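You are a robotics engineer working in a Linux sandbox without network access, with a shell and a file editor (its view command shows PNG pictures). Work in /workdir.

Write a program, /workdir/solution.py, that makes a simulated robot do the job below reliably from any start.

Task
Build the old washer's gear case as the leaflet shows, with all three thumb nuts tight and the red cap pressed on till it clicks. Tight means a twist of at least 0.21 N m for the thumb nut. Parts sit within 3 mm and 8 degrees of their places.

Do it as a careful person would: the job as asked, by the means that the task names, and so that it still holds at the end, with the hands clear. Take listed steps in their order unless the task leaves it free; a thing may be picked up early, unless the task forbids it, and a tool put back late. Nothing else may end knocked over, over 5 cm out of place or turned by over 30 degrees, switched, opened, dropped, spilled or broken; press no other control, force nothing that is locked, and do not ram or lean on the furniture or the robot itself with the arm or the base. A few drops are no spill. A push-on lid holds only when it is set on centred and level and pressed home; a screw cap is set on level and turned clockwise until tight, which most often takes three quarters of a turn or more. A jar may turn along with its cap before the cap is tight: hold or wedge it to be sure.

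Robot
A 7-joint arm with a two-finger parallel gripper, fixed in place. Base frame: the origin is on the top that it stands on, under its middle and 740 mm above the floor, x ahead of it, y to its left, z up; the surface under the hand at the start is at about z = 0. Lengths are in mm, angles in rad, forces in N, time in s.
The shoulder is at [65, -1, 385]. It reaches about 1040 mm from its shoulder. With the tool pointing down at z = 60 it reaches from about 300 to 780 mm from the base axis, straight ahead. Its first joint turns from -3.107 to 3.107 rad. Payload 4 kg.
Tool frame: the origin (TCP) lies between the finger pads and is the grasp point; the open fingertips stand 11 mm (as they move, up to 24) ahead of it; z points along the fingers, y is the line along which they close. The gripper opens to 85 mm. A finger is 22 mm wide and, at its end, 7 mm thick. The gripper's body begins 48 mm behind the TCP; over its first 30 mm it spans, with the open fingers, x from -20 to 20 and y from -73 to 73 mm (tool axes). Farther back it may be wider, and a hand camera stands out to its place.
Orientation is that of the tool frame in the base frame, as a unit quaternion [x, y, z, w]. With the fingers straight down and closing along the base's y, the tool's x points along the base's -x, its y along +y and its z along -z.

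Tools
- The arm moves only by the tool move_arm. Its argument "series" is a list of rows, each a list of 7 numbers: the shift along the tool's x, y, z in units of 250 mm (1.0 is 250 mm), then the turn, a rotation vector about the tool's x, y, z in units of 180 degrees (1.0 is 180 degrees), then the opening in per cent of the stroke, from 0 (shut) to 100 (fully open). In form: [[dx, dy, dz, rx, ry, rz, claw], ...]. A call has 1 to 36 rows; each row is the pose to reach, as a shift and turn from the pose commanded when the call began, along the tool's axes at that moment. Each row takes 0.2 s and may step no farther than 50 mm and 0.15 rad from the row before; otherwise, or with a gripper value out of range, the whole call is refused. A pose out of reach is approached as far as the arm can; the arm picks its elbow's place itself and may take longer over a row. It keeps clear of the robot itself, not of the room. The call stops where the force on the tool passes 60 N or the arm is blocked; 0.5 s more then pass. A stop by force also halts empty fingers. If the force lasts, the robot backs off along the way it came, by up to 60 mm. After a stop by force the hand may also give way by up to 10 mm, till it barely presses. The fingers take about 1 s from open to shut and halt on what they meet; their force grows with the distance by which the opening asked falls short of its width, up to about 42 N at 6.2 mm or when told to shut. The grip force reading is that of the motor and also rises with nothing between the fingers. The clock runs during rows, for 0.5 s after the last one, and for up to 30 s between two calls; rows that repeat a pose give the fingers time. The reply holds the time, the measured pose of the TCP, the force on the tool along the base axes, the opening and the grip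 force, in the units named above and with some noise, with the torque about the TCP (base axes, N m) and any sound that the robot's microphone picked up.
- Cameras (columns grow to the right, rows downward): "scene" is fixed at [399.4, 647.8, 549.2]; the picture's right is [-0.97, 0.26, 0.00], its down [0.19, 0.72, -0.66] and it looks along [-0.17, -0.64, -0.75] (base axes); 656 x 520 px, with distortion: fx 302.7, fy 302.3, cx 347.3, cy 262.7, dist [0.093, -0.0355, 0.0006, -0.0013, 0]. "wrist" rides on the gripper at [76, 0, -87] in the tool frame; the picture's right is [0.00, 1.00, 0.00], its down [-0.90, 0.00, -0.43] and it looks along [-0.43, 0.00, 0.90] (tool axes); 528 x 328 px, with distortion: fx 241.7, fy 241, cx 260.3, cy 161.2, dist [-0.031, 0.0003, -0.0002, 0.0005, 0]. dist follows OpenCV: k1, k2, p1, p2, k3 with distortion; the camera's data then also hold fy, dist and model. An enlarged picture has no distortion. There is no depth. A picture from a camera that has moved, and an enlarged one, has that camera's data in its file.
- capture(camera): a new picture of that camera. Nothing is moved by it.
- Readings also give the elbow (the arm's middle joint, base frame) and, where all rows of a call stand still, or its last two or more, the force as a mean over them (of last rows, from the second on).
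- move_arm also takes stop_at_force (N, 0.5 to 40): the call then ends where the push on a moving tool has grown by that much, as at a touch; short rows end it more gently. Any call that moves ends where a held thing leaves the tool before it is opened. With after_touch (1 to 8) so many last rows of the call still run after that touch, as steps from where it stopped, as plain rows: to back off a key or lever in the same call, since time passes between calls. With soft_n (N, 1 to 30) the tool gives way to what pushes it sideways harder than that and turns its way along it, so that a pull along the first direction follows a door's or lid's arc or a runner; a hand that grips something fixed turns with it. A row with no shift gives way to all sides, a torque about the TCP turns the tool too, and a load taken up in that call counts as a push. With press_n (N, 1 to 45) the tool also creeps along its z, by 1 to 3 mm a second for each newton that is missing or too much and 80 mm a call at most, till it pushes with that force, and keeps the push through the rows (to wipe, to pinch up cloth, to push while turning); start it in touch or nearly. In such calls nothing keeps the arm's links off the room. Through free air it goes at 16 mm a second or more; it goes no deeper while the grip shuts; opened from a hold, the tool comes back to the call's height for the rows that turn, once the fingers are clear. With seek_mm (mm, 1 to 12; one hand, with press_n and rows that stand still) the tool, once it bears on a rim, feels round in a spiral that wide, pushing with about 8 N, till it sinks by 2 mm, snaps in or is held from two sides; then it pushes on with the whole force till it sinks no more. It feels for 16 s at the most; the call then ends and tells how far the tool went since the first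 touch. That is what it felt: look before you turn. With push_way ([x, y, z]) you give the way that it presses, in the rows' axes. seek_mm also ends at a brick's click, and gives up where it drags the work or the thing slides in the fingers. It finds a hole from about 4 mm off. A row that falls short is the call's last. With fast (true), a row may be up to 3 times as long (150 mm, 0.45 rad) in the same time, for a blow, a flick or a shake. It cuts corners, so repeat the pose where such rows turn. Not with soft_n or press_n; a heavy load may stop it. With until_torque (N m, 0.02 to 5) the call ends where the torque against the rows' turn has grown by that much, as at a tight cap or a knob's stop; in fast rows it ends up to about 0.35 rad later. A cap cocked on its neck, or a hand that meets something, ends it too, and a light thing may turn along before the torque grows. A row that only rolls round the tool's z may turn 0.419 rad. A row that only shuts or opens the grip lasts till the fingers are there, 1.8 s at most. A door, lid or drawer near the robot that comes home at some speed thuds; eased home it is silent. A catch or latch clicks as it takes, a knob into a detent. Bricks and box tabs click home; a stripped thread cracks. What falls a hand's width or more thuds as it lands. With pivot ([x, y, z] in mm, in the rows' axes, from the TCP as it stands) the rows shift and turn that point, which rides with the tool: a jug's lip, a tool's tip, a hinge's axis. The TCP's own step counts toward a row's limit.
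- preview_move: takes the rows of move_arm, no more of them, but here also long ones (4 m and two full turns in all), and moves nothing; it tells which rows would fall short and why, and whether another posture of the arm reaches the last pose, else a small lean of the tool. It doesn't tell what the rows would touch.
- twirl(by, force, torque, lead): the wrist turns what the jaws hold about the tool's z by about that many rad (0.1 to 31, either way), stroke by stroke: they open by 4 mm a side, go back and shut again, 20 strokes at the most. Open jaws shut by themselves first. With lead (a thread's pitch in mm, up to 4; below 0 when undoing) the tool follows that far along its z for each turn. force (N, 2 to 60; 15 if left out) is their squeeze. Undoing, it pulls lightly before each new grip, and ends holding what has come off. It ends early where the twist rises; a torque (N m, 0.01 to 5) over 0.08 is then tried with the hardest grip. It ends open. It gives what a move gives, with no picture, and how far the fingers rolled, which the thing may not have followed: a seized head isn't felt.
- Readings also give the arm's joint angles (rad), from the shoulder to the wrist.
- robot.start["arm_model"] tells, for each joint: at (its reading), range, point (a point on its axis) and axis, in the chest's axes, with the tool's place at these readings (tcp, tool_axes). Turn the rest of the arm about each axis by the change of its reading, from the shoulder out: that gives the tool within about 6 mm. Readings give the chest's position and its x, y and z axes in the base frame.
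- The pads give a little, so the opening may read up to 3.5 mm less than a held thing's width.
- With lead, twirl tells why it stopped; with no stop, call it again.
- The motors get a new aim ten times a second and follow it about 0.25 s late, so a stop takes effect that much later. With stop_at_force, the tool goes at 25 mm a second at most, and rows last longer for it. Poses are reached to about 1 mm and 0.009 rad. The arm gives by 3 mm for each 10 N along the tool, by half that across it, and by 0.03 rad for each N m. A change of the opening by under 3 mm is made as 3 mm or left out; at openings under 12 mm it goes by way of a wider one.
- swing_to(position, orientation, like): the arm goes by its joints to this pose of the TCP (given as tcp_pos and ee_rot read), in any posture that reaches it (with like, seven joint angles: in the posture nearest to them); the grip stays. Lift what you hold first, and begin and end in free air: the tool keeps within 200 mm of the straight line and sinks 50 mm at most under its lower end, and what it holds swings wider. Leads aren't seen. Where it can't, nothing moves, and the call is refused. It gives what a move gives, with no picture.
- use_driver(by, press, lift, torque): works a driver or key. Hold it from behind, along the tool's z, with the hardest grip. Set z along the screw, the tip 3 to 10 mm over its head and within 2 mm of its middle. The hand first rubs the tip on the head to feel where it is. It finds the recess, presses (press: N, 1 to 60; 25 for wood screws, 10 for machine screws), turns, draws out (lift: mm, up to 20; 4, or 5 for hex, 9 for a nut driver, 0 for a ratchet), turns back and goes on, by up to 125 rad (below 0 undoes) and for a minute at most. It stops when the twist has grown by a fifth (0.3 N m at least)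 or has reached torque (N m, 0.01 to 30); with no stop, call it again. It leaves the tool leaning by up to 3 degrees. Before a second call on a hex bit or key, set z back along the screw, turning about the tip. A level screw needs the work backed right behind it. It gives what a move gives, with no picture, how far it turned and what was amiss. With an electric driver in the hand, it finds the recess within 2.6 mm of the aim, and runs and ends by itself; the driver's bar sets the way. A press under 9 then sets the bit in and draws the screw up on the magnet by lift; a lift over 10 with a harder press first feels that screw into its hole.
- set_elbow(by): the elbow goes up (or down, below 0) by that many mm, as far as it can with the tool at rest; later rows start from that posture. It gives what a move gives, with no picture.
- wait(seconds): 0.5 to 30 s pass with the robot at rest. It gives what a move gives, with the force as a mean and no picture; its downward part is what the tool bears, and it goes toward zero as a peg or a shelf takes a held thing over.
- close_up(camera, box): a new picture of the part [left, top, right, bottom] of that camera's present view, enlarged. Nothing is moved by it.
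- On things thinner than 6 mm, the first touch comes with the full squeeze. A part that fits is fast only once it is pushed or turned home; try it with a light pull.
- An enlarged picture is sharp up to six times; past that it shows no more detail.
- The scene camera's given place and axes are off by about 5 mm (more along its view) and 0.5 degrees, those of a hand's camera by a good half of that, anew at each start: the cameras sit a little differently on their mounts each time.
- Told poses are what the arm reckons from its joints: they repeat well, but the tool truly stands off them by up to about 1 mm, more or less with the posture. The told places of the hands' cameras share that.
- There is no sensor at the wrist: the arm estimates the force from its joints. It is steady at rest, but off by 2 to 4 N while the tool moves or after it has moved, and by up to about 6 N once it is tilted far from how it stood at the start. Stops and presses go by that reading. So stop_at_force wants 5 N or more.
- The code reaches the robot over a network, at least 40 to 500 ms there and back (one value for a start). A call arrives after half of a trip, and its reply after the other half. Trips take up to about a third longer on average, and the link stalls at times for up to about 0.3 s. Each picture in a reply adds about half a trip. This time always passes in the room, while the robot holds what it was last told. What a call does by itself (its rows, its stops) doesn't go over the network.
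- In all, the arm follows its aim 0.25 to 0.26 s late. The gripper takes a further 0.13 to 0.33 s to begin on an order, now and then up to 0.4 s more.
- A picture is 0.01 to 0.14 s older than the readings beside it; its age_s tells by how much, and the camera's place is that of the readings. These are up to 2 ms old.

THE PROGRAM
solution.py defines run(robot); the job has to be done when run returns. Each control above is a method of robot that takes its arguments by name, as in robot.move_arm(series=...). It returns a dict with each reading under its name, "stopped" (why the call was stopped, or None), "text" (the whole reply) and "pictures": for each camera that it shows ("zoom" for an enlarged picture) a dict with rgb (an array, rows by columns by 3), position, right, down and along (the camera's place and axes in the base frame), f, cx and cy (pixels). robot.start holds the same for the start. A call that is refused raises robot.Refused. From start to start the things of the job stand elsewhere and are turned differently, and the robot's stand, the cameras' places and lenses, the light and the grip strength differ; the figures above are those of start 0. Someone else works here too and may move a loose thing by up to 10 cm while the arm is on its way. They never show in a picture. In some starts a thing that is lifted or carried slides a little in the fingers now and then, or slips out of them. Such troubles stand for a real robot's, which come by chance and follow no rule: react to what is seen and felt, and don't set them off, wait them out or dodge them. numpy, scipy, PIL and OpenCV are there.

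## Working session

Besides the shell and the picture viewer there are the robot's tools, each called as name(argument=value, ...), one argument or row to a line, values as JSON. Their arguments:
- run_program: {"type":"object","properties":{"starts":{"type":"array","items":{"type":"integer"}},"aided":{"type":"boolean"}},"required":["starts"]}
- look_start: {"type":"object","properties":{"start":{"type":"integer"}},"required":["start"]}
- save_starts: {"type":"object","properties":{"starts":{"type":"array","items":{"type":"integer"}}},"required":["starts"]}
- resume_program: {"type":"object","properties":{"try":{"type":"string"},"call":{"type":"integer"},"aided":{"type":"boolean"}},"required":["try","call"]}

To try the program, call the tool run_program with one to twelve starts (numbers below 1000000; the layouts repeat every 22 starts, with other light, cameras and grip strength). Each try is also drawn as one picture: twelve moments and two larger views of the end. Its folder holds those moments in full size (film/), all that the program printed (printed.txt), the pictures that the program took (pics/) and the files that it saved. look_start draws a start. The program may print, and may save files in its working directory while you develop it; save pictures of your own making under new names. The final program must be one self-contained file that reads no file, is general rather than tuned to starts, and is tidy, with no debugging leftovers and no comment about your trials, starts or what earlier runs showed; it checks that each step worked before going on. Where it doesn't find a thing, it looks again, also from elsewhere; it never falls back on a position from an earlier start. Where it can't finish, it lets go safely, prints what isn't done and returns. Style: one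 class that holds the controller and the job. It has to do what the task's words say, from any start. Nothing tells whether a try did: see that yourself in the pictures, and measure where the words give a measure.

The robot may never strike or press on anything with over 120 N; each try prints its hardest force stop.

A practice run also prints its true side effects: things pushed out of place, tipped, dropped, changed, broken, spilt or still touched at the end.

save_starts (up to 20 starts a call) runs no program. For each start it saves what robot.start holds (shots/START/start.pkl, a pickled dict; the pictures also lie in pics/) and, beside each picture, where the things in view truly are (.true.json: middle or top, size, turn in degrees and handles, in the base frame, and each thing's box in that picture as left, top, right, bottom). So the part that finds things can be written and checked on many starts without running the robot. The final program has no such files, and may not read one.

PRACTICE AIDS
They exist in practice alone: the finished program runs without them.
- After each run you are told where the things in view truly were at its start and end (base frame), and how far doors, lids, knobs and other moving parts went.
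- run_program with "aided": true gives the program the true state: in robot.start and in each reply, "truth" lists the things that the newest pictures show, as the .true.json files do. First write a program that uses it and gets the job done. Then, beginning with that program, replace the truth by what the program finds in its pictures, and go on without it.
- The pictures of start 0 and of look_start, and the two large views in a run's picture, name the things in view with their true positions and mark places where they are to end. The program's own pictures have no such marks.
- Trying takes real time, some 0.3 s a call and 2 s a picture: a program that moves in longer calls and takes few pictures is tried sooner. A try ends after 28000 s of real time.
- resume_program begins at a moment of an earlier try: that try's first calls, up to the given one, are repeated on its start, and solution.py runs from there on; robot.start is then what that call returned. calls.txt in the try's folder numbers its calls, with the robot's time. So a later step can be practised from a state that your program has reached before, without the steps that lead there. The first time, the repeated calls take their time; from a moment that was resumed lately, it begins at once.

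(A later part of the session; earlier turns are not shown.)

```bash
cd /workdir && sed -n 1,520p dev/main.py
```

```text
"""Assemble the washer's gear case as its leaflet shows.

Every part is a turned shape with a known half section.  The program finds the parts by
fitting the edges of those shapes to the wrist camera's pictures, measures each part again
in the hand beside the pin that it goes on, feels it home and checks it in a last picture.
Lengths are in mm, angles in rad; a pose is a 4 x 4 matrix in the robot's base frame, and a
part's own frame has its origin in the middle of its foot and z up its axis.
"""
from collections import namedtuple
from contextlib import suppress
from functools import cache
from itertools import islice, product
from types import SimpleNamespace

import cv2
import numpy as np
from scipy.ndimage import maximum_filter
from scipy.optimize import least_squares
from scipy.spatial.transform import Rotation

# Colours as the least and the most of (log red/green, log blue/green, log relative brightness).
GREY = (-.15, -.15, -9), (.17, .15, 9)
DARK = (-.15, -.15, -9), (.2, .15, .25)
LIGHT = (-.14, -.3, .1), (.2, .15, 9)
RED = (.45, -.4, -9), (9, .3, 9)
BLUE = (-9, .2, -9), (-.1, 9, 9)
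BRASS = (0, -9, -9), (.9, -.4, 9)
GREEN = (-.6, -.45, -9), (-.06, -.01, 9)

# section: corners (radius, height, how crisp that edge looks); width and depth: of the grip.
Kind = namedtuple('Kind', 'section colour width depth', defaults=(GREY, 0, 0))
KINDS = {
    'bearing': Kind([(6.2, 0, 0), (13, 0, 0), (13, 9.3, .5), (12.4, 10, 1), (7.2, 10, 1),
                     (6.2, 9, .5)], LIGHT, 26, 8),
    'bush': Kind([(5, 0, 0), (10, 0, .3), (10, 9.3, .5), (9.4, 10, .5), (7, 10, .3),
                  (7, 34.8, .5), (6, 36, 1), (4.2, 36, 1)], BRASS, 14, 18),
    'planet': Kind([(7.8, 0, 0), (16.8, 0, .2), (16.2, 16, .3), (11, 16, 0), (11, 25.3, .3),
                    (10.5, 26, .6), (7.2, 26, 1)], LIGHT, 22, 8.5),
    'sun': Kind([(0, 0, 0), (14.7, 0, .1), (13.95, 16, .6), (6, 16, .3), (6, 83.4, 1),
                 (4.6, 85, 1), (0, 85, 0)], GREY, 12, 28),
    'ring': Kind([(48.5, 0, 0), (58, 0, .3), (58, 37, .5), (56.9, 38, 1), (49.8, 38, 1),
                  (48.5, 36.7, 0)], DARK, 10.4, 6.5),
    'cover': Kind([(6.2, 0, 0), (60, 0, 0), (60, 4, .3), (59, 5, 1), (19, 5, .3), (19, 20, .5),
                   (18, 21, 1), (6.2, 21, 1)], GREY, 38, 11),
    'nut': Kind([(4.5, 0, 0), (9, 0, 0), (9, 5, 0), (14.1, 5, 0), (14.1, 15, .2), (13.4, 16, 1),
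                 (4.5, 16, 1)], DARK, 28, 11),
    'seal': Kind([(6.2, 0, 0), (15, 0, .5), (15, 9, 1), (14.45, 10, .5), (7.25, 10, .5),
                  (6.2, 8.7, 1)], BLUE, 30, 8),
    'pulley': Kind([(6.2, 0, 0), (27.8, 0, .3), (27.8, 15.5, .3), (27.5, 16, 1), (7.4, 16, 1),
                    (6.2, 15, .5)], GREY, 56, 13),
    'cap': Kind([(6.8, 0, 0), (11, 0, 0), (11, .8, .5), (11, 14, 1), (9, 16, 1), (0, 16, 0)],
                RED, 22, 12),
    'base': Kind([(0, 0, 0), (82, 0, .3), (82, 13, .5), (80.9, 14, 1), (62.5, 14, 0),
                  (62.5, 18, .5), (58.5, 18, .5), (58.5, 14, .5), (0, 14, 0)]),
    'post': Kind([(0, 0, 0), (6, 0, 0), (6, 19.8, .4), (4.85, 21, 1), (0, 21, 0)]),
    'pin': Kind([(0, 0, 0), (4, 0, 0), (4, 34, .4), (3.08, 35, 1), (0, 35, 0)]),
    'stud': Kind([(0, 0, 0), (4, 0, 0), (4, 59, .4), (3.08, 60, 1), (0, 60, 0)]),
    'pin tip': Kind([(0, 0, 0), (4, 0, 0), (4, 5, .4), (3.08, 6, 1), (0, 6, 0)]),
    'post tip': Kind([(0, 0, 0), (6, 0, 0), (6, 4.8, .4), (4.85, 6, 1), (0, 6, 0)]),
    'bush tip': Kind([(4.2, 0, 0), (7, 0, 0), (7, 4.8, .5), (6, 6, 1), (4.2, 6, 1)]),
    'sun tip': Kind([(0, 0, 0), (6, 0, 0), (6, 4.4, .7), (4.6, 6, 1), (0, 6, 0)]),
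}
PARTS = [name for name, kind in KINDS.items() if kind.width]
COUNTS = dict.fromkeys(PARTS, 1) | {'bearing': 2, 'bush': 4, 'planet': 4, 'nut': 3}
PRESS_FITS = 'bearing', 'seal', 'cap'
SLACK = {'ring': 2, 'nut': 13}       # how high over its seat a part may be left unpressed
TIPS = {'pin': 'pin tip', 'stud': 'pin tip', 'post': 'post tip', 'bush': 'bush tip',
        'sun': 'sun tip'}
PLATE = 14                   # height of the base's plate, on which post, pins and studs stand
PIN_CIRCLE, STUD_CIRCLE = 31.5, 71
GEAR = 16                    # height of the teeth of sun and planets
EAR_RIMS, EAR_TOP = (4.9, 12.4), 5
RING_WALL = 53.25            # radius of the middle of the ring gear's wall
PITCH = 1.25                 # of the studs' thread
TIGHT = .21                  # N m
STROKE = 85                  # the gripper's widest opening
LEANS = -.63, 1.08           # how far the hand can lean before camera or wrist meet the mat
NUDGES = (0, 0), (0, 0), (1.3, 0), (-1.3, 0), (0, 1.2), (0, -1.2), (2.5, 0), (-2.5, 0)
UP = np.array([0., 0, 1])

Thing = namedtuple('Thing', 'name pose likeness', defaults=(1.,))


class Setback(Exception):
    """A step did not work out; it can be tried again."""


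def frame(origin=(0, 0, 0), turn=(0, 0, 0)):
    """The pose with this origin, turned by this rotation vector."""
    pose = np.eye(4)
    pose[:3, :3], pose[:3, 3] = Rotation.from_rotvec(turn).as_matrix(), origin
    return pose


def apply(pose, points):
    return np.asarray(points, float) @ pose[:3, :3].T + pose[:3, 3]


def turned(pose, turn, about):
    """The pose after a turn about a point of the base frame."""
    return frame(about, turn) @ frame(-np.asarray(about)) @ pose


def tool_pose(stance):
    """The tool's pose for (x, y, z, yaw, lean); yaw and lean point to the camera's side."""
    down = frame(stance[:3], UP * stance[3]) @ frame(turn=(np.pi, 0, 0))
    return down @ frame(turn=(0, stance[4], 0))


def wrapped(angle, about=0., period=2 * np.pi):
    return about + (angle - about + period / 2) % period - period / 2


def level(angle):
    """Level unit vectors at these compass angles."""
    return np.stack([np.cos(angle), np.sin(angle), 0 * angle], -1)


def spaced(count, start=0.):
    return start + np.arange(count) * 2 * np.pi / count


def square(span, step):
    """Level shifts on a square grid."""
    ticks = np.arange(-round(span / step), round(span / step) + 1) * step
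    return np.stack(np.meshgrid(ticks, ticks, [0.], indexing='ij'), -1)[:, :, 0]


def ears():
    """The middles of the cover's three ears, in its own frame."""
    return STUD_CIRCLE * level(spaced(3)) + UP * EAR_TOP


def height(name):
    return max(corner[1] for corner in KINDS[name].section)


def radius(name):
    return STUD_CIRCLE + 13 if name == 'cover' else max(c[0] for c in KINDS[name].section)


def top(thing):
    return apply(thing.pose, UP * height(thing.name))


def middle(thing):
    return apply(thing.pose, UP * height(thing.name) / 2)


def is_upright(thing):
    return np.hypot(*thing.pose[:2, 2]) < 1e-6


def over(thing, z):
    """The thing's pose, raised by this much."""
    return frame(UP * z) @ thing.pose


def surface(thing):
    """Points all over a thing, in the base frame."""
    corners = np.array(KINDS[thing.name].section)[:, :2]
    rims = [rim for a, b in zip(corners, corners[1:])
            for rim in np.linspace(a, b, int(np.linalg.norm(b - a) / 8) + 2)[1:]]
    points = [r * level(spaced(int(r) + 10)) + UP * z for r, z in rims]
    if thing.name == 'cover':
        points += [ear + r * level(spaced(20)) for ear in ears() for r in EAR_RIMS]
    return apply(thing.pose, np.vstack(points))


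@cache
def core(name, skin, solid):
    """A part's half section less a skin, in cells of 0.1 mm from 2 mm under its foot."""
    corners = [corner[:2] for corner in KINDS[name].section] + [(0, height(name)), (0, 0)] * solid
    cells = (np.array(corners) * 10).round().astype(np.int32) + (0, 20)
    body = cv2.fillPoly(np.zeros((900, 900), np.uint8), [cells], 1)
    return cv2.erode(body, np.ones((round(20 * skin) + 1,) * 2)) > 0


def within(name, points, skin, solid=False):
    """Which points of a part's own frame lie under its skin; if solid, its bore counts too."""
    cells = np.stack([points[..., 2] + 2, np.hypot(points[..., 0], points[..., 1])]) * 10
    return core(name, skin, solid)[tuple(cells.round().clip(0, 899).astype(int))]


def overlap(one, other):
    """Whether two things would take up the same room."""
    return np.linalg.norm(middle(one) - middle(other)) < 8 or any(
        within(b.name, apply(np.linalg.inv(b.pose), surface(a)), 2.5, b.name != 'ring').any()
        for a, b in ((one, other), (other, one)))


def resting(name, turn, spot):
    """The pose of a part that is turned from upright and rests with its middle over the spot."""
    thing = Thing(name, frame(turn=turn))
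    return frame(spot - np.r_[middle(thing)[:2], surface(thing)[:, 2].min()]) @ thing.pose


def attitudes(name):
    """Turns from upright in which a fallen part may come to rest."""
    if radius(name) > 30:
        tilts = .15, .3, .45, .6
    else:
        tilts = .3, .55, .8, 1.05, 1.3, 1.55
        tilts += {'bush': (1.7, 2, 2.4, 2.8, np.pi), 'sun': (1.7,)}.get(name, ())
        tilts += (1.8, 2.1, 2.35, 2.6, 2.85, np.pi) * (name in ('planet', 'nut', 'cap'))
    density = max(26, .8 * height(name))
    return [0 * UP] + [tilt * way for tilt in tilts
                       for way in level(spaced(int(density * np.sin(tilt)) + 1))]


def waists(name):
    """Heights and widths at which a lying part can be gripped, its widest barrel first."""
    section = KINDS[name].section
    (low, high, r), *slimmer = [
        (low, high, r) for (r, low, _), (r_above, high, _) in zip(section, section[1:])
        if abs(r - r_above) < 1 and high > low + 8]
    return [((low + high) / 2, 2 * r)] + [(z, 2 * r) for low, high, r in slimmer
                                          for z in np.arange(low + 14, max(high - 6, low + 15), 12)]


def fingertip(gap):
    """How far the fingertips stand ahead of the TCP at this opening."""
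    return np.sqrt(57.5 ** 2 - (gap / 2 - 5.7) ** 2) - 33


def hand_boxes(gap):
    """The low and high corners of boxes that fill the hand, in the tool's frame with y >= 0."""
    side, tip = gap / 2, fingertip(gap)
    return np.array([[(-11, side, tip - 6), (11, side + 7, tip)],
                     [(-11, side, tip - 30), (11, side + 14, tip - 6)],
                     [(-20, side, tip - 42), (20, side + 24, tip - 25)],
                     [(-20, side, -48), (20, min(side + 40, 73), tip - 42)],
                     [(-20, 0, -78), (20, 73, -48)],
                     [(-45, 0, -330), (45, 50, -78)],
                     [(40, 0, -115), (100, 45, -62)]]).transpose(1, 0, 2)


def camera_pose(picture):
    axes = Rotation.from_matrix(np.c_[picture['right'], picture['down'], picture['along']])
    return frame(picture['position'], axes.as_rotvec())


def hues(rgb):
    """A picture in the terms in which the colours above are given."""
    logs = np.log(cv2.GaussianBlur(rgb, (0, 0), .8).astype(np.float32) + 8)
    brightness = logs.max(2) - np.median(logs.max(2))
    return np.dstack([logs[..., ::2] - logs[..., 1:2], brightness])


def is_colour(values, colour):
    return ((values > colour[0]) & (values < colour[1])).all(-1)


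def sample(image, pixels):
    """The image at these pixels (complex: column + i row), for a 2-D array of them."""
    return cv2.remap(image, pixels.real.astype(np.float32), pixels.imag.astype(np.float32),
                     cv2.INTER_LINEAR)


class Builder:
    def __init__(self, robot):
        self.robot = robot
        self.snapped = False         # whether a snap was heard since the last grasp
        self.strained = False        # whether a joint has come to its end
        self.read(robot.start)
        self.adopt_reading()
        self.opening = self.gap
        self.lens = robot.start['pictures']['wrist']
        self.eye = np.linalg.inv(self.tool) @ camera_pose(self.lens)
        self.mount = np.eye(4)       # how the wrist camera sits off its told place
        self.cast = np.zeros(3)      # the hue in which it shows grey
        model = robot.start['arm_model']
        shoulder, elbow, wrist = np.array(model['point'])[1::2]
        self.shoulder = shoulder + robot.start['chest position']
        self.links = np.linalg.norm(elbow - shoulder), np.linalg.norm(wrist - elbow)
        self.hand_length = np.linalg.norm(wrist - model['tcp'])
        self.floor = 0.              # height of the mat
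        self.front = self.goal[3]    # the yaw that keeps the camera on the mat's free side
        self.mat = self.mat_size = None
        self.backdrop = None         # points of a slope behind the mat, where the leaflet stands
        self.aloft = None            # a height at which the hand passes over that slope
        self.built, self.loose = [], []
        self.held = None             # the Thing in the hand, with its pose in the tool's frame
        self.last_seen = None        # where to begin looking for a part that is missing
        self.tried = []              # stances in which the present part was gripped or pushed
        self.offered = False         # whether the present part may have got onto its peg
        self.searches = 0            # searches for it that have failed
        self.fumbles = 0             # grasps in a row that have failed
        self.refuted = []            # places where a close look showed no such part
        self.doubts = []             # what could not be made sure of

    # ------------------------------------------------------------------ moving

    def read(self, reply):
        self.tool = frame(reply['tcp_pos'], Rotation.from_quat(reply['ee_rot']).as_rotvec())
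        self.gap, self.torque = reply['finger_gap'], reply['ft_torque'][2]
        self.elbow, self.wrist = reply['elbow'], reply['joint angles'][-1]
        self.snapped |= 'snap' in reply['text'] or 'click' in reply['text']
        return reply

    def adopt_reading(self):
        """Go on from the measured pose, as the arm does after a stop."""
        azimuth = np.arctan2(self.tool[1, 3], self.tool[0, 3])
        yaw = wrapped(np.arctan2(self.tool[0, 1], -self.tool[1, 1]), azimuth + self.wrist)
        self.aim = self.tool.copy()
        self.goal = np.r_[self.tool[:3, 3], yaw, np.arctan2(self.tool[2, 0], -self.tool[2, 2])]

    def send(self, rows, **options):
        """Run rows of (shift, turn); True if they ended at the force or torque asked for."""
        series = [[*(np.asarray(shift) / 250).tolist(), *(np.asarray(turn) / np.pi).tolist(),
                   float(np.clip(100 * self.opening / STROKE, 0, 100))] for shift, turn in rows]
        reply = self.read(self.robot.move_arm(series=series, **options))
        stopped = reply['stopped'] or ''
        if options and 'asked' in stopped:
            return True
        self.strained |= 'out of reach' in reply['text']
        if stopped or 'out of reach' in reply['text']:
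            self.adopt_reading()
            raise Setback(stopped or 'a pose was out of reach')
        return False

    def move(self, *stances, step=45., free=True, guard=None):
        """Go through these stances; True if a straight, guarded move met something.

        Rows count from the commanded pose, which is tracked in `aim`; in free air it is
        drawn toward the measured pose, so that what error is left gets smaller.
        """
        path = [self.goal]
        for stance in stances:
            change = stance - path[-1]
            count = max(np.linalg.norm(change[:3]) / step, np.linalg.norm(change[3:]) / .13, 1)
            path += list(np.linspace(path[-1], stance, int(np.ceil(count)) + 1)[1:])
        for first in range(1, len(path), 22):
            piece = path[first:first + 22]
            poses = [np.linalg.inv(self.aim) @ tool_pose(stance) for stance in piece]
            met = self.send([(pose[:3, 3], Rotation.from_matrix(pose[:3, :3]).as_rotvec())
                             for pose in poses], **({'stop_at_force': guard} if guard else {}))
            way, self.goal = (piece[-1] - self.goal)[:3], piece[-1].copy()
            if met:
                self.goal[:3] -= way * (way @ (self.goal[:3] - self.tool[:3, 3])) / (way @ way)
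            self.aim = tool_pose(self.goal)
            if met:
                return True
        if free and not guard:
            error = np.linalg.inv(self.aim) @ self.tool
            self.aim = self.aim @ frame(.5 * error[:3, 3],
                                        .3 * Rotation.from_matrix(error[:3, :3]).as_rotvec())
        return False

    def rise_to(self, z, **options):
        return self.move(np.r_[self.goal[:2], z, self.goal[3:]], **options)

    def grip(self, opening):
        self.opening = opening
        self.send([((0, 0, 0), (0, 0, 0))])

    def touch(self, lowest):
        """Sink till the fingertips rest firmly on something; how high they stand there."""
        for _ in range(3):
            self.rise_to(lowest, step=3, guard=7)
            touched = self.tool[2, 3]
            self.rise_to(touched - 3, free=False)
            if self.tool[2, 3] > touched - 1.2:
                return self.tool[2, 3] - fingertip(self.opening)
        raise Setback('nothing was felt where it should be')

    def release(self):
        """Take the load off the arm and open the fingers a little."""
        self.rise_to(max(self.tool[2, 3] - 1, self.goal[2]), free=False)
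        self.grip(max(self.gap, self.opening) + 6)

    def roll(self, angle, sink=0., **options):
        """Roll the upright hand clockwise from above; True if it ended at the torque asked for."""
        count = int(abs(angle) / .41) + 1
        shares = np.arange(1, count + 1) / count
        met = self.send([(UP * sink * share, UP * angle * share) for share in shares], **options)
        if met:
            self.adopt_reading()
        else:
            self.goal -= 0, 0, sink, angle, 0
            self.aim = self.aim @ frame(UP * sink, UP * angle)
        return met

    def azimuth(self, point):
        return wrapped(np.arctan2(*(point - self.shoulder)[1::-1]), self.front)

    def reaches(self, stance):
        """Whether the arm gets there; leaning far at a slant to the arm turns its wrist over."""
        wrist = apply(tool_pose(stance), (0, 0, -self.hand_length))
        aside = abs(stance[3] - self.azimuth(stance[:3]))
        far = np.linalg.norm((stance[:3] - self.shoulder)[:2]) > 450
        return (275 < np.linalg.norm(wrist - self.shoulder) < sum(self.links) - 25 and aside < 2.6
                and (stance[4] < .52 or aside < .35 or far and 1.35 < aside < 1.7))

    def raise_elbow(self):
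        """Bring the elbow back up, away from the room, if it has sunk to one side."""
        line = apply(self.tool, (0, 0, -self.hand_length)) - self.shoulder
        (upper, lower), span = self.links, np.linalg.norm(line)
        along = (upper ** 2 - lower ** 2 + span ** 2) / (2 * span)
        highest = along * line[2] + np.sqrt(max(upper ** 2 - along ** 2, 0)) * np.hypot(*line[:2])
        sunk = self.shoulder[2] + highest / span - self.elbow[2]
        if sunk > 25:
            self.read(self.robot.set_elbow(by=float(sunk)))

    def untwist(self):
        """Swing the arm back into the posture that it began in, high over the mat's front."""
        stance = np.r_[apply(self.mat, (self.mat_size[0] / 4, 0, self.aloft)), self.front, 0]
        for place in (np.r_[self.goal[:2], stance[2]], stance[:3]):
            with suppress(Setback):
                self.move(np.r_[place, self.goal[3:]])
        with suppress(self.robot.Refused):
            self.read(self.robot.swing_to(
                position=stance[:3].tolist(), like=self.robot.start['joint angles'],
                orientation=Rotation.from_matrix(tool_pose(stance)[:3, :3]).as_quat().tolist()))
        self.adopt_reading()
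        self.strained = False

    def clear_height(self, stance):
        """The least height of the TCP at which hand and load pass over everything here."""
        below = fingertip(min(self.opening, self.gap)) + 11 * abs(stance[4])
        width = self.gap / 2 + 55 + 200 * (abs(stance[4]) > .4)
        if self.held:
            pose = tool_pose(np.r_[0, 0, 0, stance[3:]]) @ self.held.pose
            load = surface(Thing(self.held.name, pose))
            spread = np.hypot(*load.T[:2]).max()
            below, width = max(below, .08 * spread - load[:, 2].min()), max(width, spread + 20)
        tops = [middle(thing)[2] + height(thing.name) / 2 * abs(thing.pose[2, 2])
                + radius(thing.name) * np.hypot(*thing.pose[:2, 2])
                for things, doubt in ((self.built, 0), (self.loose, 60)) for thing in things
                if np.linalg.norm(middle(thing)[:2] - stance[:2])
                < width + radius(thing.name) + doubt]
        return max(tops + [self.floor + height('ring')]) + 12 + below

    def withdraw(self):
        """Rise straight out of whatever is near, unless the hand is clear already."""
        if self.goal[2] < self.clear_height(self.goal) - 1:
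            self.rise_to(self.clear_height(self.goal))

    def travel(self, stance):
        """Go straight up, across as low as is safe, and stop above or at the stance."""
        corners, leaning = [self.goal, stance], max(abs(self.goal[4]), abs(stance[4])) > .4
        if leaning:
            corners[1:1] = [np.r_[corner[:4], 0] for corner in corners]
        path = np.vstack([
            np.linspace(a, b, 2 + int(max(np.linalg.norm((b - a)[:2]) / 30, abs(b - a)[4] / .13)))
            for a, b in zip(corners, corners[1:])])
        heights = np.array([self.clear_height(point) for point in path])
        heights[0], heights[-1] = max(heights[0], self.goal[2]), max(heights[-1], stance[2])
        end = np.r_[stance[:2], heights[-1], stance[3:]]
        apart = abs(np.arange(len(path)) - np.arange(len(path))[:, None]).clip(1) - 1
        heights = (heights - 25 * apart).max(1)
        path[:, 2] = np.minimum(np.maximum.accumulate(heights),
                                np.maximum.accumulate(heights[::-1])[::-1])
        path = np.vstack([path, end])
        turning = np.cumsum(abs(np.diff(path[:, 3:], axis=0, prepend=path[:1, 3:])).sum(1))
        legs = turning // (.6 if leaning else 2.4)
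        for leg in np.unique(legs):
            self.move(*path[legs == leg])
            if legs[-1]:
                self.raise_elbow()

    def others(self, thing):
        return [other for other in self.built + self.loose if other is not thing]

    def roomiest(self, choices, skip=None):
        """Of (cost, stance, gap) choices, the cheapest stance and gap, crowding included."""
        things = [surface(thing) for thing in self.others(skip)] + [self.backdrop]
        points, firsts = np.vstack(things), np.cumsum([0] + [len(some) for some in things[:-1]])
        best, least = None, np.inf
        for cost, stance, gap in sorted(choices, key=lambda choice: choice[0]):
            if cost < least and self.reaches(stance) and self.reaches(stance + (0, 0, 80, 0, 0)):
                local = apply(np.linalg.inv(tool_pose(stance)), points)[:, None]
                local[..., 1] = abs(local[..., 1])
                room = np.linalg.norm(local - local.clip(*hand_boxes(gap)), axis=2).min(1)
                cost += ((7 - np.minimum.reduceat(room, firsts)).clip(0) ** 2).sum()
                cost += 250 * (room < 1).any() + 1000 * (room[firsts[-1]:] < 5).any()
                if cost < least:
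                    best, least = (stance, gap), cost
        if best is None:
            raise Setback('the place is out of reach')
        return best

    def yaws(self, span=90, step=7.5):
        """(cost, yaw) for yaws round the one that keeps the camera on the mat's free side."""
        turns = np.radians(np.arange(-span, span + 1, step))
        return zip(4 * abs(turns), self.front + turns)

    # ------------------------------------------------------------------ seeing

    def look(self, points, margin):
        """An enlarged wrist picture of these points with a margin round them."""
        around = (np.reshape(points, (-1, 1, 3)) + margin * level(spaced(8))).reshape(-1, 3)
        local = apply(np.linalg.inv(self.tool @ self.eye @ self.mount), around)
        pixels = self.lens['f'] * local[:, :2] / local[:, 2:].clip(10)
        pixels += self.lens['cx'], self.lens['cy']
        full = np.array(self.lens['rgb'].shape[1::-1])
        low, high = pixels.min(0).clip(0, full), pixels.max(0).clip(0, full)
        size = full * np.clip(((high - low) / full).max(), 1 / 6, 1)
        corner = ((low + high - size) / 2).clip(0, full - size)
        box = [round(float(edge)) for edge in (*corner, *(corner + size))]
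        reply = self.robot.close_up(camera='wrist', box=box)
        return self.make_view(reply['pictures']['zoom'], self.tool, self.gap)

    def make_view(self, picture, tool, gap):
        """A picture with its camera's pose and a map of its edges' directions."""
        smooth = cv2.GaussianBlur(np.log(picture['rgb'].astype(np.float32) + 30), (0, 0), .8)
        slopes = [cv2.Sobel(smooth, cv2.CV_32F, *order, scale=.125) for order in ((1, 0), (0, 1))]
        tensor = ((slopes[0] + 1j * slopes[1]) ** 2).sum(2)
        power = np.abs(tensor).astype(np.float32)
        rows, columns = np.indices(power.shape)
        here, across = columns + 1j * rows, np.exp(.5j * np.angle(tensor))
        ridge = (power >= sample(power, here + across)) & (power > sample(power, here - across))
        noise = 12 * np.median(power) + 1e-5
        edges = ridge * tensor / (power + noise)
        told = camera_pose(picture)
        return SimpleNamespace(
            told=told, camera=told @ self.mount, f=picture['f'], tool=tool, gap=gap,
            centre=picture['cx'] + 1j * picture['cy'], slopes=slopes, noise=noise, blurred={},
            edges=np.dstack([edges.real, edges.imag]).astype(np.float32),
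            hues=hues(picture['rgb']), glare=(picture['rgb'].max(2) > 235).astype(np.float32))
```

```bash
cd /workdir && sed -n 520,1000p dev/main.py
```

```text
            hues=hues(picture['rgb']), glare=(picture['rgb'].max(2) > 235).astype(np.float32))

    @staticmethod
    def project(view, points):
        local = (points - view.camera[:3, 3]) @ view.camera[:3, :3]
        return view.centre + view.f * (local[..., 0] + 1j * local[..., 1]) / local[..., 2]

    def in_sight(self, view, name, pose, points):
        """Which of a part's own points are hidden neither by itself nor by the fingers."""
        rays = apply(np.linalg.inv(pose), view.camera[:3, 3]) - points
        rays /= np.linalg.norm(rays, axis=1, keepdims=True)
        way = points[:, None] + rays[:, None] * np.geomspace(.5, 90, 40)[:, None]
        hidden = within(name, way, .2)
        x, y, z = apply(np.linalg.inv(view.tool) @ pose, way).transpose(2, 0, 1)
        behind, aside = fingertip(view.gap) - z, abs(y) - view.gap / 2
        hidden |= (abs(x) < 12) & (behind > -1) & (aside > -.3) & (aside < 9 + .7 * behind)
        pixels = self.project(view, apply(pose, points))
        rows, columns = view.edges.shape[:2]
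        return (~hidden.any(1) & (abs(pixels.real - columns / 2) < columns / 2 - 3)
                & (abs(pixels.imag - rows / 2) < rows / 2 - 3))

    def outline(self, view, name, pose):
        """Points, directions and weights of the edges that a part shows, in its own frame."""
        section, lying = KINDS[name].section, pose[2, 2] < .8
        rims = [(UP * z, r, max(weight, .7 * lying)) for r, z, weight in section
                if r and (weight or lying)]
        if name == 'cover':
            rims += [(ear, r, 1) for ear in ears() for r in EAR_RIMS]
        pieces = []
        for centre, r, weight in rims:
            angles = spaced(int(np.clip(4 * r, 28, 90)))
            pieces.append(np.c_[centre + r * level(angles), level(angles + np.pi / 2),
                                np.full(len(angles), weight)])
        eye = apply(np.linalg.inv(pose), view.camera[:3, 3])
        for (r, low, _), (r_above, high, _) in zip(section, section[1:]):
            if (abs(r - r_above) < (1 if lying else .1) and high > low + (4 if lying else 12)
                    and np.hypot(*eye[:2]) > 2 * r):
                grazing = np.arccos(r / np.hypot(*eye[:2])) * np.array([-1, 1])
                steps = (np.arange(low + 1, high - .9) if lying
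                         else np.linspace(low + 2, high - 2, 12))
                pieces += [np.r_[r * side + UP * z, UP, 1 if lying else .5][None]
                           for side in level(np.arctan2(eye[1], eye[0]) + grazing) for z in steps]
        edge = np.vstack(pieces)
        edge = edge[self.in_sight(view, name, pose, edge[:, :3])]
        return edge[:, :3], edge[:, 3:6], edge[:, 6]

    def normals(self, view, pose, points, directions):
        along = (self.project(view, apply(pose, points + .1 * directions))
                 - self.project(view, apply(pose, points)))
        return 1j * along / (abs(along) + 1e-9)

    def match(self, view, pose, outline, shifts, blur):
        """How well the picture's edges follow the outline (about 0 to 1) at each shift."""
        points, directions, weights = outline
        if not len(points) or not len(shifts):
            return np.zeros(len(shifts))
        blur = round(max(blur, 1.) * 4) / 4
        if blur not in view.blurred:
            view.blurred[blur] = cv2.GaussianBlur(view.edges, (0, 0), blur) * blur * 2.5
        wanted = self.normals(view, pose, points, directions) ** 2
        scores = []
        for some in np.array_split(shifts, len(shifts) // 2000 + 1):
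            pixels = self.project(view, apply(pose, points) + some[:, None])
            seen = sample(view.blurred[blur], pixels)
            agree = (seen[..., 0] * wanted.real + seen[..., 1] * wanted.imag).clip(-.5, 1)
            scores.append(agree @ weights / max(weights.sum(), 20))
        return np.concatenate(scores)

    def fit(self, view, name, guesses, span, rise=0., axes=(), tries=5, doubt=0.):
        """The pose that best explains the picture near one of the guesses, and its score.

        It may lie `span` to the side and `rise` higher or lower, and may turn about `axes`;
        each millimetre away from the first guess counts `doubt` against it.
        """
        ray = top(Thing(name, guesses[0])) - view.camera[:3, 3]
        distance, ray = np.linalg.norm(ray), ray / ray[2]
        scale, leverage = view.f / distance, .6 * distance / max(radius(name), height(name) / 3)

        def peaks(poses, span, step, reach, count):
            lift = step * leverage
            lifts = np.arange(-int(reach / lift + .5), int(reach / lift + .5) + 1) * lift
            shifts = square(span, step)[:, :, None] + lifts[:, None] * ray
            scores = [self.match(view, pose, self.outline(view, name, pose),
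                                 shifts.reshape(-1, 3), .6 * step * scale) for pose in poses]
            scores = np.reshape(scores, (-1, *shifts.shape[:3]))
            cells = np.argwhere(scores == maximum_filter(scores, 3))
            cells = cells[np.argsort(-scores[tuple(cells.T)])[:count]]
            return [frame(shifts[tuple(cell[1:])]) @ poses[cell[0]] for cell in cells]

        coarse, results = max(span / 7, .1), []
        starts = [(pose, coarse) for pose in peaks(guesses, span, coarse, rise, tries)]
        for pose, step in starts + [(guesses[0], .6)] * (doubt > 0):
            while step * scale > 1.2:
                pose, = peaks([pose], 1.5 * step, step / 3, min(rise, 1.5 * step * leverage), 1)
                step /= 3
            pose = self.polish(view, name, pose, [ray * rise], axes)
            score = self.match(view, pose, self.outline(view, name, pose), np.zeros((1, 3)), 1)[0]
            strayed = np.linalg.norm((pose - guesses[0])[:3, 3])
            results.append((score - doubt * strayed, pose, score))
        return max(results, key=lambda result: result[0])[1:]

    def polish(self, view, name, pose, slides, axes):
        """Move the outline onto the nearest edges, to a fraction of a pixel."""
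        points, directions, weights = self.outline(view, name, pose)
        if len(points) < 10:
            return pose
        slides = np.vstack([np.eye(3)[:2] * 10, slides])
        turns = np.reshape(axes, (-1, 3))
        pivot, ticks = top(Thing(name, pose)), np.arange(-3, 3.1, .5)

        def moved(x):
            return frame(x[:3] @ slides) @ turned(pose, x[3:] @ turns, pivot)

        x = np.zeros(3 + len(turns))
        for _ in range(3):
            across = self.normals(view, moved(x), points, directions)[:, None]
            start = self.project(view, apply(moved(x), points))
            line = start[:, None] + across * ticks
            slope = (sample(view.slopes[0], line) * across.real[..., None]
                     + sample(view.slopes[1], line) * across.imag[..., None])
            power = (slope ** 2).sum(2)
            peaks = (power[:, 1:-1] >= power[:, :-2]) & (power[:, 1:-1] > power[:, 2:])
            peak = (peaks * power[:, 1:-1] * np.exp(-.4 * ticks[1:-1] ** 2)).argmax(1) + 1
            before, at, after = (np.sqrt(power[np.arange(len(peak)), peak + k]) for k in (-1, 0, 1))
            fraction = .5 * (before - after) / np.minimum(before - 2 * at + after, -1e-9)
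            found = start + across[:, 0] * (ticks[peak] + .5 * fraction.clip(-1, 1))
            trust = np.sqrt(weights * peaks.any(1) * at ** 2 / (at ** 2 + view.noise))

            def misses(x):
                off = (self.project(view, apply(moved(x), points)) - found) * across[:, 0].conj()
                return np.r_[trust * off.real, x]

            x = least_squares(misses, x, loss='cauchy', f_scale=.5, max_nfev=8).x
        return moved(x)

    def tint(self, view, name, pose):
        """The shares of a part's surface, and of a rim round it, that show the part's colour."""
        corners, spokes = np.array(KINDS[name].section)[:, :2], level(spaced(24))
        eye = apply(np.linalg.inv(pose), view.camera[:3, 3])
        points, areas = [], []
        for (r, z), (dr, dz) in zip((corners[1:] + corners[:-1]) / 2, np.diff(corners, axis=0)):
            points.append(r * spokes + UP * z)
            areas.append(r * ((dz * spokes - dr * UP) @ eye).clip(0))
        points, areas = np.vstack(points), np.concatenate(areas)
        areas = areas * self.in_sight(view, name, pose, points)
        body = np.vstack([(r + 2.5) * spokes + UP * z for r, z in corners])
        body = self.project(view, apply(pose, body))
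        rim = body[cv2.convexHull(np.c_[body.real, body.imag].astype(np.float32),
                                  returnPoints=False).ravel()]
        pixels = self.project(view, apply(pose, points))[None]
        inside, outside = (is_colour(sample(view.hues, some)[0] - self.cast, KINDS[name].colour)
                           for some in (pixels, rim[None]))
        areas = areas * (inside | (sample(view.glare, pixels)[0] < .3))
        return inside @ areas / (areas.sum() + 1e-6), outside.mean()

    def judge(self, view, name, pose, score):
        """A fitted part as a Thing, with how like it looks in outline and colour together."""
        inside, outside = self.tint(view, name, pose)
        return Thing(name, pose, score * (1 + inside - outside) / 2 * (inside > .25))

    def fit_tilted(self, view, name, guesses, span, rise):
        """Like fit, for a part whose axis may point anywhere near that of a guess.

        Unless it is free to `rise`, it rests on the mat.
        """
        pose, score = self.fit(view, name, guesses, span, rise, tries=2)
        for step in (.14, .07, .03):
            guesses = [turned(pose, pose[:3, :3] @ turn, middle(Thing(name, pose)))
                       for turn in square(step, step).reshape(-1, 3)]
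            guesses = [self.grounded(view, Thing(name, guess), 0 if rise else np.inf).pose
                       for guess in guesses]
            pose, score = self.fit(view, name, guesses, 3, min(rise, 3), .1 * pose[:3, :2].T, 1)
        return pose, score

    def grounded(self, view, thing, limit):
        """The thing slid along the line of sight onto the mat, unless it is `limit` above it."""
        lift = surface(thing)[:, 2].min() - self.floor
        return self.nearer(view, thing, -lift * (lift < limit))

    @staticmethod
    def nearer(view, thing, rise):
        """The thing slid toward the camera till it is this much higher."""
        ray = middle(thing) - view.camera[:3, 3]
        return thing._replace(pose=frame(ray * rise / ray[2]) @ thing.pose)

    def settled(self, view, thing, doubt, others):
        """The thing on the mat or on what lies under it; None if that is over `doubt` away."""
        if surface(thing)[:, 2].min() < self.floor - doubt:
            return None
        thing = self.grounded(view, thing, 3.5)
        others = [other for other in others if np.linalg.norm((middle(other) - middle(thing))[:2])
                  < radius(other.name) + radius(thing.name) + 70]
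        for rise in range(0, doubt + 1, 2):
            raised = self.nearer(view, thing, rise)
            if not any(overlap(raised, other) for other in others):
                return raised
        return None

    def candidates(self, view, name, spot, span, fallen=False):
        """Parts of this kind that may stand round the spot or, if fallen, lie there anyhow."""
        poses = [resting(name, turn, spot) for turn in (attitudes(name) if fallen else [0 * UP])]
        shifts = square(span, 2.5)
        scale = view.f / np.linalg.norm(spot - view.camera[:3, 3])
        coloured = is_colour(view.hues - self.cast, KINDS[name].colour).astype(np.float32)
        coloured = cv2.blur(coloured, (int(2 * radius(name) * scale) + 1,) * 2)
        likely = sample(coloured, self.project(view, shifts + middle(Thing(name, poses[0])))) > .12
        scores = np.zeros((len(poses), *likely.shape))
        for pose, layer in zip(poses, scores):
            points, directions, weights = self.outline(view, name, pose)
            crisp = np.flatnonzero(weights > (.1 if fallen else .5))[::2]
            outline = points[crisp], directions[crisp], weights[crisp]
            layer[likely] = self.match(view, pose, outline, shifts[likely], 1.5 * scale)
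        best, count, leads = scores.max(0), 7 if radius(name) < 20 else 2, []
        peaks = np.argwhere((best == maximum_filter(best, 5)) & (best > .16))
        known = self.project(view, self.look_alikes(name))
        for row, column in sorted(peaks, key=lambda peak: -best[tuple(peak)])[:12 * count]:
            nearby = scores[:, max(row - 1, 0):row + 2, max(column - 1, 0):column + 2].max((1, 2))
            guesses = [frame(shifts[row, column]) @ poses[k] for k in np.argsort(-nearby)[:4]]
            guess = self.judge(view, name, guesses[0], best[row, column])
            is_known = (abs(known - self.project(view, middle(guess))) < 8 * scale).any()
            if guess.likeness and not (fallen and is_known):
                leads.append((guess.likeness, guesses))
        found = []
        for _, guesses in sorted(leads, key=lambda lead: -lead[0])[:count]:
            if name == 'cover':
                guesses = [guesses[0] @ frame(turn=UP * a) for a in np.arange(0, 2.09, .07)]
            if fallen:
                fitted = self.fit_tilted(view, name, guesses, 4, 12 * (spot[2] > self.floor))
            else:
                fitted = self.fit(view, name, guesses, 3, 15 * (name == 'base'), tries=1)
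            found.append(self.judge(view, name, *fitted))
        return found

    def look_alikes(self, name):
        """The places of known things that might be taken for a fallen part of this kind."""
        places = list(self.refuted)
        for thing in self.built + self.loose:
            if thing.name == name or thing.name in PARTS and radius(thing.name) < 20:
                places.append(middle(thing))
            elif thing.name == 'cover':
                places.extend(apply(thing.pose, ears()))
        return np.reshape(places, (-1, 3))

    # ------------------------------------------------------------------ finding things

    def find_mat(self):
        """Find the green mat that the job is laid out on, in the scene camera's picture."""
        picture, cells = self.robot.start['pictures']['scene'], square(1000, 8)
        toward = np.sign(np.cross(self.goal[:3], picture['position'])[2])
        for swing in (.4 * toward, .4 * toward, None):
            local = apply(np.linalg.inv(camera_pose(picture)), cells)
            rays = (local[..., 0] + 1j * local[..., 1]) / local[..., 2].clip(1)
            spread = abs(rays) ** 2
            rays *= 1 + picture['dist'][0] * spread + picture['dist'][1] * spread ** 2
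            colours = hues(picture['rgb'])
            green = is_colour(colours, GREEN) & (colours[..., :2].sum(2) < -.21)
            pixels = picture['f'] * rays + picture['cx'] + 1j * picture['cy']
            mask = sample(green.astype(np.uint8), pixels) * (spread < 2.5)
            mask = cv2.morphologyEx(mask, cv2.MORPH_OPEN, np.ones((3, 3)))
            mask = cv2.morphologyEx(mask, cv2.MORPH_CLOSE, np.ones((9, 9)))
            _, labels, stats, _ = cv2.connectedComponentsWithStats(mask)
            areas = stats[1:, cv2.CC_STAT_AREA] * 8 ** 2
            if areas.max(initial=0) > 250 ** 2:
                break
            if swing is None:
                raise RuntimeError('the mat was not found')
            aside = apply(frame(turn=UP * swing), self.goal[:3])
            self.move(np.r_[aside, self.goal[3] + swing, 0])
            picture = self.robot.capture(camera='scene')['pictures']['scene']
        mat = cells[labels == areas.argmax() + 1, :2]
        centre, size, degrees = cv2.minAreaRect(mat.astype(np.float32))
        across = np.radians(degrees) + np.pi / 2 * (size[0] > size[1])
        self.front = wrapped(across, np.arctan2(centre[1], centre[0]), np.pi)
        self.mat, self.mat_size = frame((*centre, 0), UP * self.front), np.sort(size)
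        behind, along = np.mgrid[0:300:20, -500:500:20].reshape(2, -1)
        self.backdrop = apply(self.mat, np.c_[-min(size) / 2 - behind, along, 1.2 * behind])
        self.aloft = self.backdrop[:, 2].max() + 25

    def tiles(self, margin):
        """Spots whose pictures together cover the mat and a margin round it."""
        extent = self.mat_size + 2 * margin
        rows, columns = (((np.arange(n) + .5) / n - .5) * length for length, n
                         in zip(extent, np.ceil(extent / (320, 290)).astype(int)))
        spots = [apply(self.mat, (x, y, 0)) for y in columns for x in rows]
        first, last = (np.linalg.norm(spots[k] - self.tool[:3, 3]) for k in (0, -1))
        return spots[::-1] if last < first else spots

    def overview(self, spot, turn=0., above=285.):
        """A picture from high up of the mat round the spot."""
        spot, yaw = np.r_[spot[:2], self.floor], self.front + turn
        stance = np.r_[spot + 20 * level(yaw) + above * UP, yaw, 0]
        for _ in range(40):
            if not self.reaches(stance):
                out = (stance[:3] - self.shoulder)[:2]
                stance[:2] += 10 * out / np.linalg.norm(out) * np.sign(400 - np.linalg.norm(out))
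        self.opening = STROKE
        self.travel(stance)
        return self.look(spot, above / 1.9)

    def take_stock(self, view, spot):
        """Enter the upright parts that the view shows round the spot, in place of those known."""
        spot = np.r_[spot[:2], self.floor]
        self.loose = [thing for thing in self.loose if np.linalg.norm(middle(thing) - spot) > 130]
        wanted = [name for name in PARTS if self.count(name, self.built) < COUNTS[name]]
        self.enter([thing for name in wanted for thing in self.candidates(view, name, spot, 175)])

    def enter(self, found):
        """Add to the loose parts; where two claim the same room, keep the likelier one."""
        found, self.loose = [thing for thing in found if thing] + self.loose, []
        for thing in sorted(found, key=lambda thing: -thing.likeness - radius(thing.name) / 150):
            if thing.likeness > .27 and self.missing(thing.name) and self.has_room(thing):
                self.loose.append(thing)

    def forget(self, thing):
        """Strike a part from the loose ones; a search for it would begin where it was."""
        self.loose = [other for other in self.loose if other is not thing]
        self.last_seen = middle(thing)

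    def off_mat(self, points):
        """How far points lie beyond the mat's edge; below zero, within it."""
        return (abs(apply(np.linalg.inv(self.mat), points)[..., :2]) - self.mat_size / 2).max(-1)

    def has_room(self, thing):
        """Whether the thing can be where it seems to be: by the mat, and where nothing else is."""
        return (self.off_mat(middle(thing)) < 60
                and all(np.linalg.norm(middle(thing) - spot) > 6 for spot in self.refuted)
                and not any(overlap(thing, other) for other in self.built + self.loose))

    def is_borne(self, thing):
        """Whether the mat or some known thing lies close enough under the thing to bear it."""
        return surface(thing)[:, 2].min() < self.floor + 24 or any(
            overlap(Thing(thing.name, over(thing, -drop)), other)
            for drop in (8, 16, 24) for other in self.built + self.loose)

    def missing(self, name):
        """How many parts of this kind are neither built in nor known to lie somewhere."""
        return COUNTS[name] - self.count(name, self.built + self.loose)

    @staticmethod
    def count(name, things):
        return sum(thing.name == name for thing in things)

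    def survey(self):
        """Find the base, measure it, and list the parts."""
        self.find_mat()
        for margin in (0, 0, 40):
            try:
                self.move(np.r_[self.goal[:2], self.aloft, self.goal[3:]],
                          np.r_[self.mat[:2, 3], self.aloft, self.front, 0])
                self.raise_elbow()
                views = [(self.overview(spot), spot) for spot in self.tiles(margin)]
                found = [thing for (view, spot), z in product(views, (0, 10, 20))
                         for thing in self.candidates(view, 'base', spot + UP * z, 175)
                         if thing.likeness > .3]
                if not found:
                    raise Setback('it was not found')
                self.measure_base(max(found, key=lambda thing: thing.likeness).pose[:3, 3])
                break
            except Setback as setback:
                print(f'base: {setback}')
                self.untwist()
        else:
            raise RuntimeError('the base could not be measured')
        for view, spot in views:
            view.camera = view.told @ self.mount
            self.take_stock(view, spot)

    @staticmethod
    def pegs(layout):
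        """Post, pins and studs for a layout (x, y, z of the base, pins' and studs' heading)."""
        plate = layout[:3] + UP * PLATE
        pins = plate + PIN_CIRCLE * level(spaced(4, layout[3]))
        studs = plate + STUD_CIRCLE * level(spaced(3, layout[4]))
        return [Thing(name, frame(foot)) for name, feet
                in (('post', [plate]), ('pin', pins), ('stud', studs)) for foot in feet]

    def heading(self, view, name, plate, circle, count):
        """The turn of a circle of equal pegs round the base's middle."""
        pose, nearby = frame(plate), square(4, .8).reshape(-1, 3)
        points, directions, weights = self.outline(view, name, pose)
        crisp, angles = weights == 1, spaced(180)
        shifts = (circle * level(angles)[:, None] + nearby).reshape(-1, 3)
        outline = points[crisp], directions[crisp], weights[crisp]
        scores = self.match(view, pose, outline, shifts, 1)
        return angles[scores.reshape(count, 180 // count, -1).max(2).sum(0).argmax()]

    def measure_base(self, foot):
        """Measure the base's pegs and the camera's seat together, from views and one touch."""
        views = []
        for aside, above, turn in ((70, 190, 0), (0, 135, -1.57), (0, 135, 0), (0, 135, 1.57)):
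            place = foot + aside * level(self.front + np.pi / 2) + above * UP
            self.move(np.r_[place, self.front + turn, 0])
            views.append(self.look(foot + UP * np.array([[PLATE], [75]]), STUD_CIRCLE + 12))
        foot = self.fit(views[2], 'base', [frame(foot)], 10, rise=12)[0][:3, 3]
        layout = np.r_[foot, self.heading(views[2], 'pin', foot + UP * PLATE, PIN_CIRCLE, 4),
                       self.heading(views[2], 'stud', foot + UP * PLATE, STUD_CIRCLE, 3)]
        layout = self.adjust(views, layout, 8, 20)
        grey = self.project(views[2], foot + UP * PLATE + 47 * level(spaced(40)))
        self.cast[:2] = np.median(sample(views[2].hues, grey[None])[0, :, :2], axis=0)
        post = top(self.pegs(layout)[0])
        self.opening = 0
        between_pins = wrapped(layout[3] + np.pi / 4, self.front, np.pi / 2)
        self.move(np.r_[post[:2], self.goal[2], between_pins, 0])
        self.rise_to(post[2] + 16 + fingertip(0))
        layout[2] += self.touch(post[2] - 16 + fingertip(0)) - post[2]
        self.rise_to(foot[2] + 135)
        layout = self.adjust(views, self.adjust(views, layout, 6, .05), 2, .05)
        self.floor = layout[2]
        self.built = [Thing('base', frame(layout[:3], UP * layout[4]))] + self.pegs(layout)

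    def adjust(self, views, layout, span, height_doubt):
        """Fit the layout and the camera's seat to where the pegs' tops appear in the views."""
        sightings = []
        for view in views:
            for index, peg in enumerate(self.pegs(layout)):
                pose, score = self.fit(view, peg.name, [peg.pose], span, tries=1)
                if score > .3:
                    seen = self.project(view, top(Thing(peg.name, pose)))
                    sightings.append((view, index, seen))
        if len(sightings) < 14:
            raise Setback('its pins were not seen well enough')

        def misses(x):
            self.mount = frame(x[5:8], x[8:])
            tops = [top(peg) for peg in self.pegs(x[:5])]
            for view in views:
                view.camera = view.told @ self.mount
            off = np.array([self.project(view, tops[k]) - seen for view, k, seen in sightings])
            return np.r_[off.real, off.imag, (x[2] - layout[2]) / height_doubt,
                         x[5:8] / 10, x[8:] / .016]

        best = least_squares(misses, np.r_[layout, np.zeros(6)], loss='soft_l1', f_scale=.4,
                             x_scale=[1, 1, 1, .02, .02, 1, 1, 1, .01, .01, .01]).x
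        misses(best)
        return best[:5]

    def search(self, name):
        """Look for a missing part where it was last seen, then all over the mat."""
        if self.searches == 3:
            raise RuntimeError(f'a {name} was not found')
        base, turn = self.built[0].pose[:3, 3], (0., .5, -.5)[self.searches]
        looks = [(self.last_seen, turn, 285.), (self.last_seen, turn - 1.1, 200.),
                 (base, turn + 1.1, 200.)]
        looks += [(spot, turn, 285.) for spot in self.tiles(80 * max(turn, 0))]
        for spot, turn, above in looks:
            try:
                self.regroup()
                spot, view = np.r_[spot[:2], self.floor], self.overview(spot, turn, above)
                if above > 250:
                    self.take_stock(view, spot)
                if not self.missing(name):
                    return
                found = self.candidates(view, name, spot, .6 * above, fallen=True)
                for z in (25, 58) if np.linalg.norm(spot - base) < 200 else ():
                    found += self.candidates(view, name, base + UP * z, 85, fallen=True)
                found = [self.settled(view, thing, 20, self.others(None))
                         for thing in found if thing.likeness > .2]
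                found = sorted(filter(None, found), key=lambda thing: -thing.likeness)
                for thing in islice(filter(self.is_borne, filter(self.has_room, found)), 3):
                    self.enter([self.locate(thing)])
                    if not self.missing(name):
                        return
            except Setback as setback:
                print(f'While looking for the {name}: {setback}')
            if above < 250:
                self.refuted = []
        self.searches, self.offered = self.searches + 1, True
        raise Setback('it was not found')

    def locate(self, thing):
        """Look closely at a loose part and return it as it is seen now, or None."""
        name, (x, y, z) = thing.name, middle(thing)
        self.opening = min(2 * radius(name), KINDS[name].width + 12) + 6
        z += 20 if thing.pose[2, 2] > .9 else 55 + height(name) / 2
        hover = [(cost + 60 * lean, np.r_[x, y, z, yaw, lean])
                 for cost, yaw in self.yaws() for lean in np.arange(6) * .07]
        self.travel(min((choice for choice in hover if self.reaches(choice[1] + (0, 0, 90, 0, 0))),
                        key=lambda choice: choice[0], default=hover[72])[1])
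        seen = self.recognise(self.look(surface(thing), 12), thing)
        if not seen or seen.likeness < .36:
            # In a wider picture the gears' teeth blur into the circles that are looked for.
```

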